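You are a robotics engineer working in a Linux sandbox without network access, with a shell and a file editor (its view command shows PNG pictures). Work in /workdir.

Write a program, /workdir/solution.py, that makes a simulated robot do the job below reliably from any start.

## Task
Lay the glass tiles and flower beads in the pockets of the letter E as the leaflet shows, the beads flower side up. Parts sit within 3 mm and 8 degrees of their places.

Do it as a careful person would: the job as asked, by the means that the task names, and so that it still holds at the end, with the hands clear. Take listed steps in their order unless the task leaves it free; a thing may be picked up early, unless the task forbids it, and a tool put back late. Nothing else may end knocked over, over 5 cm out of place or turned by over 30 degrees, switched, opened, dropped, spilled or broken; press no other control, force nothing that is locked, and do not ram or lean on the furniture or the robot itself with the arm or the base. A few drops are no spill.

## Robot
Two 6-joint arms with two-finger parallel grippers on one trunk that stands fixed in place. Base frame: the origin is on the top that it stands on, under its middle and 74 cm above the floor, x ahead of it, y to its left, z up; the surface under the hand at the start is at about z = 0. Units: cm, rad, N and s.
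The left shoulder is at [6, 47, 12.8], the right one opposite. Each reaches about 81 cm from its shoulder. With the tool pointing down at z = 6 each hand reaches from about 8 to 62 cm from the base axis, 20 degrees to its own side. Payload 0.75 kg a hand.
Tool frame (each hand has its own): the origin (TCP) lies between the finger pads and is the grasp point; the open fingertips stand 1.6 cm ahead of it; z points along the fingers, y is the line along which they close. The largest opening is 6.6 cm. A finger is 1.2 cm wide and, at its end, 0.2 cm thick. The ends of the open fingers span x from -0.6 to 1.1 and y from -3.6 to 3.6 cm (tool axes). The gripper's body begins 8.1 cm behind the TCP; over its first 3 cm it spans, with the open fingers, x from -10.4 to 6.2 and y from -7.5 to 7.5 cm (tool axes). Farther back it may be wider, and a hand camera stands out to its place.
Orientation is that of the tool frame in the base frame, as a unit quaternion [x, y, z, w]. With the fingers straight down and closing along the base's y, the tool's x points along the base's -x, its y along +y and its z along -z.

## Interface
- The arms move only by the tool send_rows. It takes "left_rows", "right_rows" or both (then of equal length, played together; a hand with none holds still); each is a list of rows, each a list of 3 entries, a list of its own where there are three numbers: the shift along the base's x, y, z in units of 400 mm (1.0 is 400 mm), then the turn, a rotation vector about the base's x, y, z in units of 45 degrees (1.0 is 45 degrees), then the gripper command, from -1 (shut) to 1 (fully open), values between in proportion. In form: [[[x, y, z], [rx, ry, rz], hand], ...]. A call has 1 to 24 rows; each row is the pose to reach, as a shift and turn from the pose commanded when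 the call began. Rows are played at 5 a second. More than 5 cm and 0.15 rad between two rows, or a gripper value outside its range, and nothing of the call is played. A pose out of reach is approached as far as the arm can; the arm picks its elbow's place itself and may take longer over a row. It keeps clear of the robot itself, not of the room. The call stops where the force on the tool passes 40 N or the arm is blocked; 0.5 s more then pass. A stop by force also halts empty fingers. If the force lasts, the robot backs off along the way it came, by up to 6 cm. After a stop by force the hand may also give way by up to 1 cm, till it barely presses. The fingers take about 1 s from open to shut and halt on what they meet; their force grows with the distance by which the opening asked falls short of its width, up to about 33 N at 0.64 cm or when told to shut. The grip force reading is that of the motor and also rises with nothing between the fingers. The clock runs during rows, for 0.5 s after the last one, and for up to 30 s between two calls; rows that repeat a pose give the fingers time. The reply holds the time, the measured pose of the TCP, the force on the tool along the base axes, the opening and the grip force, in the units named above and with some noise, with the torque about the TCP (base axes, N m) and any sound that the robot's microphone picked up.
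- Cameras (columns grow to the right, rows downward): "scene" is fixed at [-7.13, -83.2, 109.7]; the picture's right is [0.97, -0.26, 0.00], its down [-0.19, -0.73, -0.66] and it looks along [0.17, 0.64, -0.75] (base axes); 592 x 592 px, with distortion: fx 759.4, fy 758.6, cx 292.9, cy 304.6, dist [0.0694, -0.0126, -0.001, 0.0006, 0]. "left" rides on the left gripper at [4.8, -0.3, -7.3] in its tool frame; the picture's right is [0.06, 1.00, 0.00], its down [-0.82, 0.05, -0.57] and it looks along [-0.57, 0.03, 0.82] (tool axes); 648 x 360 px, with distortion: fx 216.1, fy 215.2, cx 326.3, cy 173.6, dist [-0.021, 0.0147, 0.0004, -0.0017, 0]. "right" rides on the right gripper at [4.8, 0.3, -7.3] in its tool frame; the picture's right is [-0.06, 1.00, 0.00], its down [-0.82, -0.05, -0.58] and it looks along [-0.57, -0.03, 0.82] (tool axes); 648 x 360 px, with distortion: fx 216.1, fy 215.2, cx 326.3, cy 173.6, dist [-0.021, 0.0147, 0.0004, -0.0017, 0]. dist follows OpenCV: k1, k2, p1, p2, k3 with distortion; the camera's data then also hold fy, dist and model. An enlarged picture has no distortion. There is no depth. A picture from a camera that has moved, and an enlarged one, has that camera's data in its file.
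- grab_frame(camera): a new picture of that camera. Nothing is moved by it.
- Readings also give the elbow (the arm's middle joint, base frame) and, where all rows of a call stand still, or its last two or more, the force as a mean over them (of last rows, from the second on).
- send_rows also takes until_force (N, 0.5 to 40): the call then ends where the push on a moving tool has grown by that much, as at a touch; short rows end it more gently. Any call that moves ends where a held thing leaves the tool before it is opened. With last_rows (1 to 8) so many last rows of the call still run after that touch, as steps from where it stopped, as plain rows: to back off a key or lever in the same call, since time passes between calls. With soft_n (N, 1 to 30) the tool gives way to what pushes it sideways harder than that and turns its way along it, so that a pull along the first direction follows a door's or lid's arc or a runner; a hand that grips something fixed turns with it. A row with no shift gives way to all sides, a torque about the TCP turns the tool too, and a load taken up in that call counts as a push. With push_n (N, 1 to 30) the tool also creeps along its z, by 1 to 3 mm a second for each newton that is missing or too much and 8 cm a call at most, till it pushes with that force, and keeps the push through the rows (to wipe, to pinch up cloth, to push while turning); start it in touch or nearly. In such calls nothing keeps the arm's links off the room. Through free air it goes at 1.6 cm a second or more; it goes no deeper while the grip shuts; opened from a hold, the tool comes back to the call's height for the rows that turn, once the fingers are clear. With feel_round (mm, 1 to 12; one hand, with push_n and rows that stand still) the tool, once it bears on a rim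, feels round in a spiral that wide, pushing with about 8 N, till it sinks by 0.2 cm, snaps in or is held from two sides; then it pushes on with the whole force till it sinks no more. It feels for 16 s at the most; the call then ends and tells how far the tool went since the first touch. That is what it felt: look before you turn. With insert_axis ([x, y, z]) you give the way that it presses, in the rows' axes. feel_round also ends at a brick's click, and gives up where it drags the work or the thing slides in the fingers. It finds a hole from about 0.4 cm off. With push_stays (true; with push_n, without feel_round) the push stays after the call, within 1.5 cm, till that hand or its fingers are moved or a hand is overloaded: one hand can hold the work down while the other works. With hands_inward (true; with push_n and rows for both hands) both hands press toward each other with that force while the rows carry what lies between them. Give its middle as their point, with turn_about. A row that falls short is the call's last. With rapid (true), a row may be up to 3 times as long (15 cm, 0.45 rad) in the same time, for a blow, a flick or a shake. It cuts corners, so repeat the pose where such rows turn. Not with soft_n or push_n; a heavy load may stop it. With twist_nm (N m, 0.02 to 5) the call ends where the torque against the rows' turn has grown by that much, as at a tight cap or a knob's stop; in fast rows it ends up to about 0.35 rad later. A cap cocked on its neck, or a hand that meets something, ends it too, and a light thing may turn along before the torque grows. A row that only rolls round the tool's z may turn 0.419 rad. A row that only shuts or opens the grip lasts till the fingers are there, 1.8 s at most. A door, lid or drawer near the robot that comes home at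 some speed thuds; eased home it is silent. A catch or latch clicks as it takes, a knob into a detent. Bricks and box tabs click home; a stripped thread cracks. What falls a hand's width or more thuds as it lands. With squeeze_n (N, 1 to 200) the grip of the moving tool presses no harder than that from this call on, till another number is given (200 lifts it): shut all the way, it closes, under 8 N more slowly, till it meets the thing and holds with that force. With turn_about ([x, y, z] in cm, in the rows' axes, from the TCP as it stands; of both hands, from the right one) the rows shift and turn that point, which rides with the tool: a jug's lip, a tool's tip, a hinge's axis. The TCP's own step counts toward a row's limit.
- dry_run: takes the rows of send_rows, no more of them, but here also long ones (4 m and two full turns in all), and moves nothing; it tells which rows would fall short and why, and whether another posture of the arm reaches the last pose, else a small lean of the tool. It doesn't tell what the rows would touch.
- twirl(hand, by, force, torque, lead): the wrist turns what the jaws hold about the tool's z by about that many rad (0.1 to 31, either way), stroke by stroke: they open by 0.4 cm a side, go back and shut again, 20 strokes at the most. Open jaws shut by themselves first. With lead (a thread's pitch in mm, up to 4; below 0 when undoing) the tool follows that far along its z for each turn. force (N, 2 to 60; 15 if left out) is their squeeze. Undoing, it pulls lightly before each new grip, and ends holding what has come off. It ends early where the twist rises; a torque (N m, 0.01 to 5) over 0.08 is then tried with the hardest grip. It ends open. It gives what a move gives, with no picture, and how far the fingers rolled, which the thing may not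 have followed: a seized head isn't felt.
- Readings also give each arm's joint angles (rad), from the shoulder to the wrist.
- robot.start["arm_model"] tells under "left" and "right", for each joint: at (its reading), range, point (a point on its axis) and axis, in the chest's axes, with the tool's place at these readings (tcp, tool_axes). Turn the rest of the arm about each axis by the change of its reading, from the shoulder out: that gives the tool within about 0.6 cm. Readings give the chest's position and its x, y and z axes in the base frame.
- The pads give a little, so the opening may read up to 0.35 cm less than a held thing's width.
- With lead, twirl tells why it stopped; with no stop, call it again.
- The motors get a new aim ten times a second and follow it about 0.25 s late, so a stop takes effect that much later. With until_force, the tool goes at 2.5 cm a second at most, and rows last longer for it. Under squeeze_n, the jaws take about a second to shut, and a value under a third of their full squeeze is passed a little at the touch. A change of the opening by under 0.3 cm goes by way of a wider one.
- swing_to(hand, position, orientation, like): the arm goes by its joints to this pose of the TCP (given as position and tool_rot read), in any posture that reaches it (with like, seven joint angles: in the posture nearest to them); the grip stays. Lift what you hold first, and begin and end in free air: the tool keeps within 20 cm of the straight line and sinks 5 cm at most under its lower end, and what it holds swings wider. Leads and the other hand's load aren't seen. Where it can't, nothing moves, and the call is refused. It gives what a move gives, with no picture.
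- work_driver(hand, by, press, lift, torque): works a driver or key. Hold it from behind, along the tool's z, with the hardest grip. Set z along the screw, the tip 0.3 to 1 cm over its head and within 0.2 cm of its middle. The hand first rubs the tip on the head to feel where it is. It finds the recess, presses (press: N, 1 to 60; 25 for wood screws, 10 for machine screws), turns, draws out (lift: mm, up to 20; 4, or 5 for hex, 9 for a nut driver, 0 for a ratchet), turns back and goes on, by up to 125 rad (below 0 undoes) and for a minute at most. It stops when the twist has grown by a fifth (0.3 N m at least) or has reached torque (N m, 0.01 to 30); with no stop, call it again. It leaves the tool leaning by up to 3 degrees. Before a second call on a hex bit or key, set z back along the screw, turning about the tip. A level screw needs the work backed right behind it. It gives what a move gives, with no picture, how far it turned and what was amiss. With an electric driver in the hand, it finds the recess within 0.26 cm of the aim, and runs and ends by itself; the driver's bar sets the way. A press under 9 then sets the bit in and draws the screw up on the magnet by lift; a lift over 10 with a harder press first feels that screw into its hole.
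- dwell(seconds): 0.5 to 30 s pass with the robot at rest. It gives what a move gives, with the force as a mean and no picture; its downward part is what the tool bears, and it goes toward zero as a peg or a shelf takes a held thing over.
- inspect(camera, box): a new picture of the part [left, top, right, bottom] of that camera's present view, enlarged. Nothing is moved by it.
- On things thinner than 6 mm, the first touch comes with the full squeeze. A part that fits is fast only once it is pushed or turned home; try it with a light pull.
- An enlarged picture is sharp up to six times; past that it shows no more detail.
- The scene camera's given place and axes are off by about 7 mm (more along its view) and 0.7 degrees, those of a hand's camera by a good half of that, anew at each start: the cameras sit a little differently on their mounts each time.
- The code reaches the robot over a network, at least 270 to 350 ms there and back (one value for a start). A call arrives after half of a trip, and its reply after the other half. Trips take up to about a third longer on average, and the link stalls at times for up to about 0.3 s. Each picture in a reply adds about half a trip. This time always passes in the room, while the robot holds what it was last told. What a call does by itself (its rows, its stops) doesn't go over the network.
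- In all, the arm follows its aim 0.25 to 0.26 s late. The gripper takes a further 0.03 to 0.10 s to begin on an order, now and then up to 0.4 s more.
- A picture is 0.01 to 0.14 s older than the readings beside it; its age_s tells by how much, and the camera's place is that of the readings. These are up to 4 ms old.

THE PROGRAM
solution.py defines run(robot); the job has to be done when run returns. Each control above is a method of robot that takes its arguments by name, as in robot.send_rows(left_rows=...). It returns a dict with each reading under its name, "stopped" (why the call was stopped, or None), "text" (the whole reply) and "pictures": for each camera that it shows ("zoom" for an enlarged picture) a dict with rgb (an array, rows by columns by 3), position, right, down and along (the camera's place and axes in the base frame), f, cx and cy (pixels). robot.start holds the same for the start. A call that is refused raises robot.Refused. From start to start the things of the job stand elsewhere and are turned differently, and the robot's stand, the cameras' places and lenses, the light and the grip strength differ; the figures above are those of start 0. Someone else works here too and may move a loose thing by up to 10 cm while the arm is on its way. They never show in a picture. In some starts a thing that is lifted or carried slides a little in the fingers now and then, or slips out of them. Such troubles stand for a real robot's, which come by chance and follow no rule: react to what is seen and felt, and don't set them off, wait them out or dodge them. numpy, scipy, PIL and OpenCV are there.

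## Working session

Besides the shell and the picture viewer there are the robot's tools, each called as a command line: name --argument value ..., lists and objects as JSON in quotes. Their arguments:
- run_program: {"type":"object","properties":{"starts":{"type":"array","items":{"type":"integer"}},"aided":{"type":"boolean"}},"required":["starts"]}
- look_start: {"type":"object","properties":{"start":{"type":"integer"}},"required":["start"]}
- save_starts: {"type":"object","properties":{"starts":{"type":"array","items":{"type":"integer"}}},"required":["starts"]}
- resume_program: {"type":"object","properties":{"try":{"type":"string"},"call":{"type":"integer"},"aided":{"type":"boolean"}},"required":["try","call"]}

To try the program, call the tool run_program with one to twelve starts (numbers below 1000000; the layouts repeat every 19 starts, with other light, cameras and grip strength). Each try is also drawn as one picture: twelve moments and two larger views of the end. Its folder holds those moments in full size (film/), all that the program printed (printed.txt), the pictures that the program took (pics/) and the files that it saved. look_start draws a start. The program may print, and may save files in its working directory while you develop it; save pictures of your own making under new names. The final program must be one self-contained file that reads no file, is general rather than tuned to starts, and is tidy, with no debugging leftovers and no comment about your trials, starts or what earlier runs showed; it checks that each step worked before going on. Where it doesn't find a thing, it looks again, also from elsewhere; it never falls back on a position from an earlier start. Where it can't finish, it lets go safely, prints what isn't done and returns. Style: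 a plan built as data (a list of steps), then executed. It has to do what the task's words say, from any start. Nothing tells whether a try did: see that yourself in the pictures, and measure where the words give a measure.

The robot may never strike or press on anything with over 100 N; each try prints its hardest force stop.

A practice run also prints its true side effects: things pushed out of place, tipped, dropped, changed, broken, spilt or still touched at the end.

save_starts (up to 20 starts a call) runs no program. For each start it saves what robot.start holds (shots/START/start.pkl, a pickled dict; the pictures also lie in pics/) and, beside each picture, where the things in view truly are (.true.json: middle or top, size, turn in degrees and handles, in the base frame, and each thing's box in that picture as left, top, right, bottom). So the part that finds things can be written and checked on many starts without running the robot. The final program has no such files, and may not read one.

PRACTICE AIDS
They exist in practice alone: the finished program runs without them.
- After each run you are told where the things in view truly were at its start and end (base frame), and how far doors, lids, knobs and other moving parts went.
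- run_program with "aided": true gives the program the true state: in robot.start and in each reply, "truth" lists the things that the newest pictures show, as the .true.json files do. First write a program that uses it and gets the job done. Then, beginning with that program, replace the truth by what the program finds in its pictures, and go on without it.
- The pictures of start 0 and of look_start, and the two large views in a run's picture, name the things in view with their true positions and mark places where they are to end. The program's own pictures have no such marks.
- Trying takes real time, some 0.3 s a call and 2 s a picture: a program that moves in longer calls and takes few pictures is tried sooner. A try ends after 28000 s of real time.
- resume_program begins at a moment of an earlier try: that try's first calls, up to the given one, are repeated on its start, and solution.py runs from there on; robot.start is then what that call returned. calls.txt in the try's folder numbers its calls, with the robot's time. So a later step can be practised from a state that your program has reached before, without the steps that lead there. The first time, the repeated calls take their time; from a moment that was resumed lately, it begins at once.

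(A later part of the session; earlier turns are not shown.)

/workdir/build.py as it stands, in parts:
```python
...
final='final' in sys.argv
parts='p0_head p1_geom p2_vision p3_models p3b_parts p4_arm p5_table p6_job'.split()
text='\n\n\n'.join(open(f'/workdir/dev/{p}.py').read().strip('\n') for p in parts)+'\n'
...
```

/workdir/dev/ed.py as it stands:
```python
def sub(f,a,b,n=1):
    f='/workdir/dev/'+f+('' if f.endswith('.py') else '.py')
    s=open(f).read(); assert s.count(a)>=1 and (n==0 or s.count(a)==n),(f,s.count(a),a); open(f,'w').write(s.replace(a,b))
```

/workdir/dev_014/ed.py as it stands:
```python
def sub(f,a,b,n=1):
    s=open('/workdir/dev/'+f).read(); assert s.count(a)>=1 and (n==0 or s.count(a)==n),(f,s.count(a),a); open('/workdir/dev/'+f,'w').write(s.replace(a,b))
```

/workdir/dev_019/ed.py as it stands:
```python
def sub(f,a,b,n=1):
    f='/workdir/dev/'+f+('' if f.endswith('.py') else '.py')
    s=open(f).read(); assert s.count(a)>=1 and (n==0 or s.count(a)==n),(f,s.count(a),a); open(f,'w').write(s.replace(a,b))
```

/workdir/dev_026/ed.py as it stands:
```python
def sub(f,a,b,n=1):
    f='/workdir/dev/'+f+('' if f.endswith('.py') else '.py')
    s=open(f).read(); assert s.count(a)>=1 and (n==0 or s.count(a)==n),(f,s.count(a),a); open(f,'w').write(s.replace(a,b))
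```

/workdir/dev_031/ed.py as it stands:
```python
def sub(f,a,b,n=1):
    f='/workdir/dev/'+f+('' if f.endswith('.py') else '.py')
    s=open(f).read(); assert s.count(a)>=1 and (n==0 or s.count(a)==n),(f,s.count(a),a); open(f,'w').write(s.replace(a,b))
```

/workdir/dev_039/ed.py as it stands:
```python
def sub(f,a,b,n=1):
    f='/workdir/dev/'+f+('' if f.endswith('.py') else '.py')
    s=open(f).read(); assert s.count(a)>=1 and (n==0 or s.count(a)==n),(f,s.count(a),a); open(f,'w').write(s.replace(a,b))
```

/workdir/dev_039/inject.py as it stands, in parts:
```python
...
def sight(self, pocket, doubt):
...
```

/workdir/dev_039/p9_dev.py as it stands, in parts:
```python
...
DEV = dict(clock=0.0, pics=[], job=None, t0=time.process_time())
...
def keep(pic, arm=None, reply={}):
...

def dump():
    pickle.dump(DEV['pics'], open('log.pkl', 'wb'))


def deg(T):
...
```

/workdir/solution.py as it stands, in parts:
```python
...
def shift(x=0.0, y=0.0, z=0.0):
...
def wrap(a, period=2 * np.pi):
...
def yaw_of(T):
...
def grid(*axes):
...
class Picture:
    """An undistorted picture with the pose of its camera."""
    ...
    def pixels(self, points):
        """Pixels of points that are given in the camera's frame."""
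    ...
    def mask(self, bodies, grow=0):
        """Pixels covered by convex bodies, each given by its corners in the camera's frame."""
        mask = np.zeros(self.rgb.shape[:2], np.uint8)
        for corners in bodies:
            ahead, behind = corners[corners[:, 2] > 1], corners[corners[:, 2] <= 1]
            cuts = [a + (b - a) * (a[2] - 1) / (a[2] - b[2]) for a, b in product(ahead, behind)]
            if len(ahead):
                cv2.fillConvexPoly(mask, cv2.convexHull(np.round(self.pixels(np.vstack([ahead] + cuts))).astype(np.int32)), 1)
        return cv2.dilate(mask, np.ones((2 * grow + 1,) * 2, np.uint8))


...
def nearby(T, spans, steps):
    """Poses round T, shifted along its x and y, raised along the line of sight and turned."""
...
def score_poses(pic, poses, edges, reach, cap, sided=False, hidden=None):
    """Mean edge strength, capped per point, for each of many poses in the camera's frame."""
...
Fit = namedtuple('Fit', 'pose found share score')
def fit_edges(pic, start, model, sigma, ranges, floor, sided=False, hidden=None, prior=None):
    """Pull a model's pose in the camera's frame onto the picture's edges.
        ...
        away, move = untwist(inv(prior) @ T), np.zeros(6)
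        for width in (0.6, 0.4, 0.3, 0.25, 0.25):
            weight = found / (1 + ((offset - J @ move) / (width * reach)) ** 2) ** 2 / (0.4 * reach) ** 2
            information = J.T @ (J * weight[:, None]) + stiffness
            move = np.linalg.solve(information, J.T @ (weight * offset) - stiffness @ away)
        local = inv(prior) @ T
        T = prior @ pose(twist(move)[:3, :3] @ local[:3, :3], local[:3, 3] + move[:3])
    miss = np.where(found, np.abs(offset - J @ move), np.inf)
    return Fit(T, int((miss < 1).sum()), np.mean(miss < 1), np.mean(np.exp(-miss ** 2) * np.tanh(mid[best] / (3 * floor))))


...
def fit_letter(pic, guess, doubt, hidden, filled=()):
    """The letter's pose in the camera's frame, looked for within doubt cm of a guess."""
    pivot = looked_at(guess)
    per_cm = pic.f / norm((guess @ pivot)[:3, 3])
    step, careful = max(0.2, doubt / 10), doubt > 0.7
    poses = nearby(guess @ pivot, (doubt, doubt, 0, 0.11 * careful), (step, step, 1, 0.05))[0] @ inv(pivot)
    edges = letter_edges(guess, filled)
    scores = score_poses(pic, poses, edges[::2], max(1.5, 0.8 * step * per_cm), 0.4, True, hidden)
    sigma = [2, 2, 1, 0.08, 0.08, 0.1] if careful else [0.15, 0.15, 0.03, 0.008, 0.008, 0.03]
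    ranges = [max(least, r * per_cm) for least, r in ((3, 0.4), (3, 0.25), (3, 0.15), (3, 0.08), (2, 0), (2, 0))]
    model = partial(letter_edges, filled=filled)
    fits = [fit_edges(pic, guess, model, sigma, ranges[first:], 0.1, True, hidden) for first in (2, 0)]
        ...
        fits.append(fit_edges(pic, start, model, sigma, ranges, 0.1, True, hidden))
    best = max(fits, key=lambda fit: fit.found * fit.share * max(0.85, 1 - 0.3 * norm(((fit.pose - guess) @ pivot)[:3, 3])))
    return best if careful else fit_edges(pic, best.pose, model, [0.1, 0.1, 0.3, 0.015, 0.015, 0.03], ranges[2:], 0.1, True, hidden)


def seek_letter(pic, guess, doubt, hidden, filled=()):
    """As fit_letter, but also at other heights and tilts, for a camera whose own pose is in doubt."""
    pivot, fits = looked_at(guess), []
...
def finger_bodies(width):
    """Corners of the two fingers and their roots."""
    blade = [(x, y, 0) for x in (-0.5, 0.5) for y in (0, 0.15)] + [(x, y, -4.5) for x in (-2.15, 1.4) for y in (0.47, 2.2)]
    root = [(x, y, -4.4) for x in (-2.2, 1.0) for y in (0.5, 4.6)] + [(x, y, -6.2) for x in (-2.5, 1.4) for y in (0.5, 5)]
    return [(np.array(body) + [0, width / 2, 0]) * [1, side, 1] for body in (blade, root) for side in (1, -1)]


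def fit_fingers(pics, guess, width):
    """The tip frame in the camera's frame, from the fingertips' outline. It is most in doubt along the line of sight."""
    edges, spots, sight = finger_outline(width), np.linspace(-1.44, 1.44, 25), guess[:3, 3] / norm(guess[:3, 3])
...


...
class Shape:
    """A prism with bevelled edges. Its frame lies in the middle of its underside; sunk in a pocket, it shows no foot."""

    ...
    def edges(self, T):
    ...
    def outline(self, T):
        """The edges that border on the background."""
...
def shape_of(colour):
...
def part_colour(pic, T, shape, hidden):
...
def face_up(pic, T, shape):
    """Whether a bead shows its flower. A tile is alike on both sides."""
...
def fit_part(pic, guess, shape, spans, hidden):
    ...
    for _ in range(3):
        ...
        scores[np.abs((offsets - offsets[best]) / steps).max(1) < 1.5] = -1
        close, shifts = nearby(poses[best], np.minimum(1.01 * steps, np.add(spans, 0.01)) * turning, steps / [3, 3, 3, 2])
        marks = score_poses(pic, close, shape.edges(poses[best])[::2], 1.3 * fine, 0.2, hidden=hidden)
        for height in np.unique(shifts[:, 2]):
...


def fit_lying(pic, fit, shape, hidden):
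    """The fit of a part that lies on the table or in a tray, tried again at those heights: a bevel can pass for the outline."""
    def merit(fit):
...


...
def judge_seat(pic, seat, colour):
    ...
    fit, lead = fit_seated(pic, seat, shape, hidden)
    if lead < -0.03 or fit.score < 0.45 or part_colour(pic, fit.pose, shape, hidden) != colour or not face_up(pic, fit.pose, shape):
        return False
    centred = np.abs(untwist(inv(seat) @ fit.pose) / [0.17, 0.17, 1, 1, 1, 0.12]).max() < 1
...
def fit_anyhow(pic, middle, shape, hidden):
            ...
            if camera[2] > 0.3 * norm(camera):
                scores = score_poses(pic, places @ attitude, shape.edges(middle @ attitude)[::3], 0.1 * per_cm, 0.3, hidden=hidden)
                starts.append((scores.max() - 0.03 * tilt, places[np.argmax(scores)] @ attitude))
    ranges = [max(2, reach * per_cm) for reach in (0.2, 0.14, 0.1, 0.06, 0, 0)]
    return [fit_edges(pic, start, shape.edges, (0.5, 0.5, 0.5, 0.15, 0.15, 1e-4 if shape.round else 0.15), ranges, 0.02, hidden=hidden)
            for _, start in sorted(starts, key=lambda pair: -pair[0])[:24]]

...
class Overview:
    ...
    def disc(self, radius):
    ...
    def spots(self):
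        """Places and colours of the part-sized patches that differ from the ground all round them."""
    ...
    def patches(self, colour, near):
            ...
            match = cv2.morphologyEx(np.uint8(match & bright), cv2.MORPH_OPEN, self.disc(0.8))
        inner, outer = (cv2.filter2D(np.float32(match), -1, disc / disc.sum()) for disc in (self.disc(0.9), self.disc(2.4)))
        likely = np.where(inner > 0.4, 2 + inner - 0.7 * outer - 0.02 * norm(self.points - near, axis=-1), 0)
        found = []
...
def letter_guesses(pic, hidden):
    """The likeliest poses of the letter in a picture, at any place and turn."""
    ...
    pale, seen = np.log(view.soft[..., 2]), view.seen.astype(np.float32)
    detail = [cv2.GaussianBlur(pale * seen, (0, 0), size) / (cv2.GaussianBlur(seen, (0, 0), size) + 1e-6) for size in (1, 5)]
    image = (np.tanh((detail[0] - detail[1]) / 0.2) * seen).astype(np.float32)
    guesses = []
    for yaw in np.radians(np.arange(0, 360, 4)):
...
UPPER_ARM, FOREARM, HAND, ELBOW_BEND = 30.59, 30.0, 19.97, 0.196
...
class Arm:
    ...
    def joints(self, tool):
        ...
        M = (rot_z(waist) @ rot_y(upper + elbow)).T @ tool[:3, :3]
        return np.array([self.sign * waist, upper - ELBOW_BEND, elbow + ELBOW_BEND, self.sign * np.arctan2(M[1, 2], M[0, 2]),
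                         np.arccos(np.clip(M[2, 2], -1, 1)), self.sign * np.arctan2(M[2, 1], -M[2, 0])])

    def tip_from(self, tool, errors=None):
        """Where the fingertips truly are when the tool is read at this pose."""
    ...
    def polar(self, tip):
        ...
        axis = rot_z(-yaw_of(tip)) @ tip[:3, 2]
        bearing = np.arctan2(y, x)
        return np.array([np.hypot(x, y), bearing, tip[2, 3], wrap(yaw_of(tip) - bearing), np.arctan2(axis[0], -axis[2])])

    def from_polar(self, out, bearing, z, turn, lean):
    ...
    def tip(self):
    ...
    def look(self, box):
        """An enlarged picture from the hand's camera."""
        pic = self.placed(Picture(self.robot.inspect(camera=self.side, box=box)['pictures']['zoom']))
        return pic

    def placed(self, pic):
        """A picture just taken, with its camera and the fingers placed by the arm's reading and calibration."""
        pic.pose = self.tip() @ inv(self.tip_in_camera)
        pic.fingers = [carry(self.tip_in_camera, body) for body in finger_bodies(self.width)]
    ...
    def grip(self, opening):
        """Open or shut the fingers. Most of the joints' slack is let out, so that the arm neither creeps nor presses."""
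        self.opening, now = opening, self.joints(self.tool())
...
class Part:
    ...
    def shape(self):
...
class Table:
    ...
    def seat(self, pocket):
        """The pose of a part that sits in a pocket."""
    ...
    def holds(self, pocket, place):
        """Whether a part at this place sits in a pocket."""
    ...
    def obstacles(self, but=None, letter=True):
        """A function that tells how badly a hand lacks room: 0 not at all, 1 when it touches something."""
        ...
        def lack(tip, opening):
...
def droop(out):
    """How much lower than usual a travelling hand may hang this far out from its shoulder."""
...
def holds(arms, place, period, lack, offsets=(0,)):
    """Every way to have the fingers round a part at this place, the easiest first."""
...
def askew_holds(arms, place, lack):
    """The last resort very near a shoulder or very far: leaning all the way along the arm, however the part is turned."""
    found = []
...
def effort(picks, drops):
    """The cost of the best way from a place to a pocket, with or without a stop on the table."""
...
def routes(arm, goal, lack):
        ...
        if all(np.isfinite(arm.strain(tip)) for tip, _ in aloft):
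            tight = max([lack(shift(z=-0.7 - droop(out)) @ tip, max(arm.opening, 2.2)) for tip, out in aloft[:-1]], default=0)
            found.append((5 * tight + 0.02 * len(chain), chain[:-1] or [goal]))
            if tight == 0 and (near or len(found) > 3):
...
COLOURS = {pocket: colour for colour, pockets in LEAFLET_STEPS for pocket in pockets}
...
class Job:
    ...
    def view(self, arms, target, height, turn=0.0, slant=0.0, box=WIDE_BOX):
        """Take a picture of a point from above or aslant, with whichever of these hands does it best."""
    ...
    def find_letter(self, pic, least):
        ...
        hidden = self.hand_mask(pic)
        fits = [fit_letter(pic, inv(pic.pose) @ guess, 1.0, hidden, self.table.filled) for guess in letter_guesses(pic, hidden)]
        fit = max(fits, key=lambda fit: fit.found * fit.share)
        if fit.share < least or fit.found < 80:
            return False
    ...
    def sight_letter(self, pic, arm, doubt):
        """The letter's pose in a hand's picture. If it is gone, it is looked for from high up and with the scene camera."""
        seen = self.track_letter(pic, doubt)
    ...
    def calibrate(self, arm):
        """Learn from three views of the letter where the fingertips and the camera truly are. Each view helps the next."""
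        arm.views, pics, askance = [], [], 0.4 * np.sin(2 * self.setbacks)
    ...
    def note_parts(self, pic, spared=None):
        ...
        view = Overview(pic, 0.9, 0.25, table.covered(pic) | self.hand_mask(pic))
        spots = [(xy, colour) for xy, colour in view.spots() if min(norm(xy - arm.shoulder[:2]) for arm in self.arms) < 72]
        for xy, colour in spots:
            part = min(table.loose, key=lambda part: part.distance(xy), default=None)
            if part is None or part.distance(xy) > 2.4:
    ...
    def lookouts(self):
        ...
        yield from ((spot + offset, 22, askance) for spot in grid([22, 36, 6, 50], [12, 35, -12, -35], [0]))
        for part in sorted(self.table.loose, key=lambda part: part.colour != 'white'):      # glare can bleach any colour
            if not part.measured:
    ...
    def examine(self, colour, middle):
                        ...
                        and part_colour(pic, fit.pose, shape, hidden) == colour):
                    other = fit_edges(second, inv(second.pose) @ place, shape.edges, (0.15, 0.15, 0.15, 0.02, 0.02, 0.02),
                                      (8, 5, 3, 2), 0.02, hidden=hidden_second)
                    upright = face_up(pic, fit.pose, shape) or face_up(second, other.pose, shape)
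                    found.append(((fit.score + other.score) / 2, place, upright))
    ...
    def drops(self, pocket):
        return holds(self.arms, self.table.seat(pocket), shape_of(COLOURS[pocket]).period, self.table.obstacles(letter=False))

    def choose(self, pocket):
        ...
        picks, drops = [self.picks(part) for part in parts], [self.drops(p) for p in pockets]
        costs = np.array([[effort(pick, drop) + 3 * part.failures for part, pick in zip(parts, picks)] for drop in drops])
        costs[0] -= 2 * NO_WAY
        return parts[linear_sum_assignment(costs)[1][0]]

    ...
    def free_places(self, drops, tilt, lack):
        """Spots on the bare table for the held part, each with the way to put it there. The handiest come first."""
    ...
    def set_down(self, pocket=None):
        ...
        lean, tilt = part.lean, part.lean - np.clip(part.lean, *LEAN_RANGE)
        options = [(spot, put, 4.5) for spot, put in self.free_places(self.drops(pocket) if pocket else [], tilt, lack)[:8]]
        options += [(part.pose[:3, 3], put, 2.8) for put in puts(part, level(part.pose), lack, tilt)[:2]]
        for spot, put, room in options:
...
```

```bash
cd /workdir && cp solution.py /tmp/before.py && python3 - <<'E'
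exec(open('dev/ed.py').read())
sub('p2_vision',"""                cv2.fillConvexPoly(mask, cv2.convexHull(np.round(self.pixels(np.vstack([ahead] + cuts))).astype(np.int32)), 1)
""","""                uv = np.round(self.pixels(np.vstack([ahead] + cuts))).astype(np.int32)
                cv2.fillConvexPoly(mask, cv2.convexHull(uv), 1)
""")
sub('p2_vision',"""    return Fit(T, int((miss < 1).sum()), np.mean(miss < 1), np.mean(np.exp(-miss ** 2) * np.tanh(mid[best] / (3 * floor))))
""","""    score = np.mean(np.exp(-miss ** 2) * np.tanh(mid[best] / (3 * floor)))
    return Fit(T, int((miss < 1).sum()), np.mean(miss < 1), score)
""")
sub('p3_models',"""    best = max(fits, key=lambda fit: fit.found * fit.share * max(0.85, 1 - 0.3 * norm(((fit.pose - guess) @ pivot)[:3, 3])))
    return best if careful else fit_edges(pic, best.pose, model, [0.1, 0.1, 0.3, 0.015, 0.015, 0.03], ranges[2:], 0.1, True, hidden)
""","""    best = max(fits, key=lambda fit: fit.found * fit.share
               * max(0.85, 1 - 0.3 * norm(((fit.pose - guess) @ pivot)[:3, 3])))
    if careful:
        return best
    return fit_edges(pic, best.pose, model, [0.1, 0.1, 0.3, 0.015, 0.015, 0.03], ranges[2:], 0.1, True, hidden)
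""")
sub('p3_models',"""    blade = [(x, y, 0) for x in (-0.5, 0.5) for y in (0, 0.15)] + [(x, y, -4.5) for x in (-2.15, 1.4) for y in (0.47, 2.2)]
    root = [(x, y, -4.4) for x in (-2.2, 1.0) for y in (0.5, 4.6)] + [(x, y, -6.2) for x in (-2.5, 1.4) for y in (0.5, 5)]
    return [(np.array(body) + [0, width / 2, 0]) * [1, side, 1] for body in (blade, root) for side in (1, -1)]
""","""    blade = np.vstack([grid((-0.5, 0.5), (0, 0.15), [0]), grid((-2.15, 1.4), (0.47, 2.2), [-4.5])])
    root = np.vstack([grid((-2.2, 1.0), (0.5, 4.6), [-4.4]), grid((-2.5, 1.4), (0.5, 5), [-6.2])])
    return [(body + [0, width / 2, 0]) * [1, side, 1] for body in (blade, root) for side in (1, -1)]
""")
sub('p3_models',"from the fingertips' outline. It is most in doubt along the line of sight.","from the fingertips' outline. Its depth is most in doubt.")
sub('p3b_parts',"Its frame lies in the middle of its underside; sunk in a pocket, it shows no foot.","Its frame lies in the middle of its underside. In a pocket it shows no foot.")
sub('p3b_parts',"""        close, shifts = nearby(poses[best], np.minimum(1.01 * steps, np.add(spans, 0.01)) * turning, steps / [3, 3, 3, 2])
""","""        within = np.minimum(1.01 * steps, np.add(spans, 0.01)) * turning
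        close, shifts = nearby(poses[best], within, steps / [3, 3, 3, 2])
""")
sub('p3b_parts',"The fit of a part that lies on the table or in a tray, tried again at those heights: a bevel can pass for the outline.","A fit tried again at the heights of the table and of a tray's floor: a bevel can pass for the outline.")
sub('p3b_parts',"""    if lead < -0.03 or fit.score < 0.45 or part_colour(pic, fit.pose, shape, hidden) != colour or not face_up(pic, fit.pose, shape):
""","""    if (lead < -0.03 or fit.score < 0.45 or part_colour(pic, fit.pose, shape, hidden) != colour
            or not face_up(pic, fit.pose, shape)):
""")
sub('p3b_parts',"""                scores = score_poses(pic, places @ attitude, shape.edges(middle @ attitude)[::3], 0.1 * per_cm, 0.3, hidden=hidden)
""","""                edges = shape.edges(middle @ attitude)[::3]
                scores = score_poses(pic, places @ attitude, edges, 0.1 * per_cm, 0.3, hidden=hidden)
""")
sub('p3b_parts',"""    return [fit_edges(pic, start, shape.edges, (0.5, 0.5, 0.5, 0.15, 0.15, 1e-4 if shape.round else 0.15), ranges, 0.02, hidden=hidden)
""","""    sigma = 0.5, 0.5, 0.5, 0.15, 0.15, 1e-4 if shape.round else 0.15
    return [fit_edges(pic, start, shape.edges, sigma, ranges, 0.02, hidden=hidden)
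""")
sub('p3b_parts',"""        inner, outer = (cv2.filter2D(np.float32(match), -1, disc / disc.sum()) for disc in (self.disc(0.9), self.disc(2.4)))
""","""        inner, outer = (cv2.filter2D(np.float32(match), -1, disc / disc.sum()) for disc in map(self.disc, (0.9, 2.4)))
""")
sub('p3b_parts',"""    detail = [cv2.GaussianBlur(pale * seen, (0, 0), size) / (cv2.GaussianBlur(seen, (0, 0), size) + 1e-6) for size in (1, 5)]
""","""    detail = [cv2.GaussianBlur(pale * seen, (0, 0), size) / (cv2.GaussianBlur(seen, (0, 0), size) + 1e-6)
              for size in (1, 5)]
""")
sub('p4_arm',"""        return np.array([self.sign * waist, upper - ELBOW_BEND, elbow + ELBOW_BEND, self.sign * np.arctan2(M[1, 2], M[0, 2]),
                         np.arccos(np.clip(M[2, 2], -1, 1)), self.sign * np.arctan2(M[2, 1], -M[2, 0])])
""","""        return np.array([self.sign * waist, upper - ELBOW_BEND, elbow + ELBOW_BEND,
                         self.sign * np.arctan2(M[1, 2], M[0, 2]), np.arccos(np.clip(M[2, 2], -1, 1)),
                         self.sign * np.arctan2(M[2, 1], -M[2, 0])])
""")
sub('p4_arm',"""        bearing = np.arctan2(y, x)
        return np.array([np.hypot(x, y), bearing, tip[2, 3], wrap(yaw_of(tip) - bearing), np.arctan2(axis[0], -axis[2])])
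""","""        bearing, lean = np.arctan2(y, x), np.arctan2(axis[0], -axis[2])
        return np.array([np.hypot(x, y), bearing, tip[2, 3], wrap(yaw_of(tip) - bearing), lean])
""")
sub('p4_arm',"Most of the joints' slack is let out, so that the arm neither creeps nor presses.","Most of the joints' slack is let out, lest the arm creep or press.")
sub('p4_arm',"""        pic = self.placed(Picture(self.robot.inspect(camera=self.side, box=box)['pictures']['zoom']))
        keep(pic, self)  # DEV
        return pic
""","""        return keep(self.placed(Picture(self.robot.inspect(camera=self.side, box=box)['pictures']['zoom'])), self)  # DEV
        return self.placed(Picture(self.robot.inspect(camera=self.side, box=box)['pictures']['zoom']))
""")
sub('p9_dev',"""        dump()


def dump""","""        dump()
    return pic


def dump""")
sub('p5_table',"The last resort very near a shoulder or very far: leaning all the way along the arm, however the part is turned.","The last resort very near a shoulder or very far: leaning along the arm, however the part is turned.")
sub('p5_table',"""            tight = max([lack(shift(z=-0.7 - droop(out)) @ tip, max(arm.opening, 2.2)) for tip, out in aloft[:-1]], default=0)
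""","""            hanging = [shift(z=-0.7 - droop(out)) @ tip for tip, out in aloft[:-1]]
            tight = max([lack(tip, max(arm.opening, 2.2)) for tip in hanging], default=0)
""")
sub('p6_job',"""        fits = [fit_letter(pic, inv(pic.pose) @ guess, 1.0, hidden, self.table.filled) for guess in letter_guesses(pic, hidden)]
""","""        fits = [fit_letter(pic, inv(pic.pose) @ guess, 1.0, hidden, self.table.filled)
                for guess in letter_guesses(pic, hidden)]
""")
sub('p6_job',"If it is gone, it is looked for from high up and with the scene camera.","If it is gone, it is looked for from farther off.")
sub('p6_job',"where the fingertips and the camera truly are. Each view helps the next.","where the fingertips and the camera truly are.")
sub('p6_job',"""        spots = [(xy, colour) for xy, colour in view.spots() if min(norm(xy - arm.shoulder[:2]) for arm in self.arms) < 72]
""","""        spots = [(xy, colour) for xy, colour in view.spots()
                 if min(norm(xy - arm.shoulder[:2]) for arm in self.arms) < 72]
""")
sub('p6_job',"""'white'):      # glare can bleach any colour""","""'white'):  # glare can bleach any colour""")
sub('p6_job',"""                    other = fit_edges(second, inv(second.pose) @ place, shape.edges, (0.15, 0.15, 0.15, 0.02, 0.02, 0.02),
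                                      (8, 5, 3, 2), 0.02, hidden=hidden_second)
""","""                    other = fit_edges(second, inv(second.pose) @ place, shape.edges,
                                      (0.15, 0.15, 0.15, 0.02, 0.02, 0.02), (8, 5, 3, 2), 0.02, hidden=hidden_second)
""")
sub('p6_job',"""        return holds(self.arms, self.table.seat(pocket), shape_of(COLOURS[pocket]).period, self.table.obstacles(letter=False))
""","""        lack = self.table.obstacles(letter=False)
        return holds(self.arms, self.table.seat(pocket), shape_of(COLOURS[pocket]).period, lack)
""")
sub('p6_job',"""        costs = np.array([[effort(pick, drop) + 3 * part.failures for part, pick in zip(parts, picks)] for drop in drops])
""","""        costs = np.array([[effort(pick, drop) + 3 * part.failures for part, pick in zip(parts, picks)]
                          for drop in drops])
""")
sub('p6_job',"""        options = [(spot, put, 4.5) for spot, put in self.free_places(self.drops(pocket) if pocket else [], tilt, lack)[:8]]
""","""        drops = self.drops(pocket) if pocket else []
        options = [(spot, put, 4.5) for spot, put in self.free_places(drops, tilt, lack)[:8]]
""")
E
python3 build.py final; awk 'length>120' solution.py | wc -l; python3 - <<'E'
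import importlib.util,numpy as np
def load(p):
    s=importlib.util.spec_from_file_location('m',p); m=importlib.util.module_from_spec(s); s.loader.exec_module(m); return m
a,b=load('/tmp/before.py'),load('/workdir/solution.py')
print(all(np.allclose(x,y) for x,y in zip(a.finger_bodies(3.),b.finger_bodies(3.))))
E
diff /tmp/before.py solution.py | grep -c '^>' ; cp solution.py final_candidate.py; python3 build.py; python3 -c "
print([s%19 for s in [400000,400001,400002,400003,400004,400005,400006,400007,400008,400009,400010,400011]])"
```

```text
1838 lines
0
True
51
1933 lines
[12, 13, 14, 15, 16, 17, 18, 0, 1, 2, 3, 4]
```

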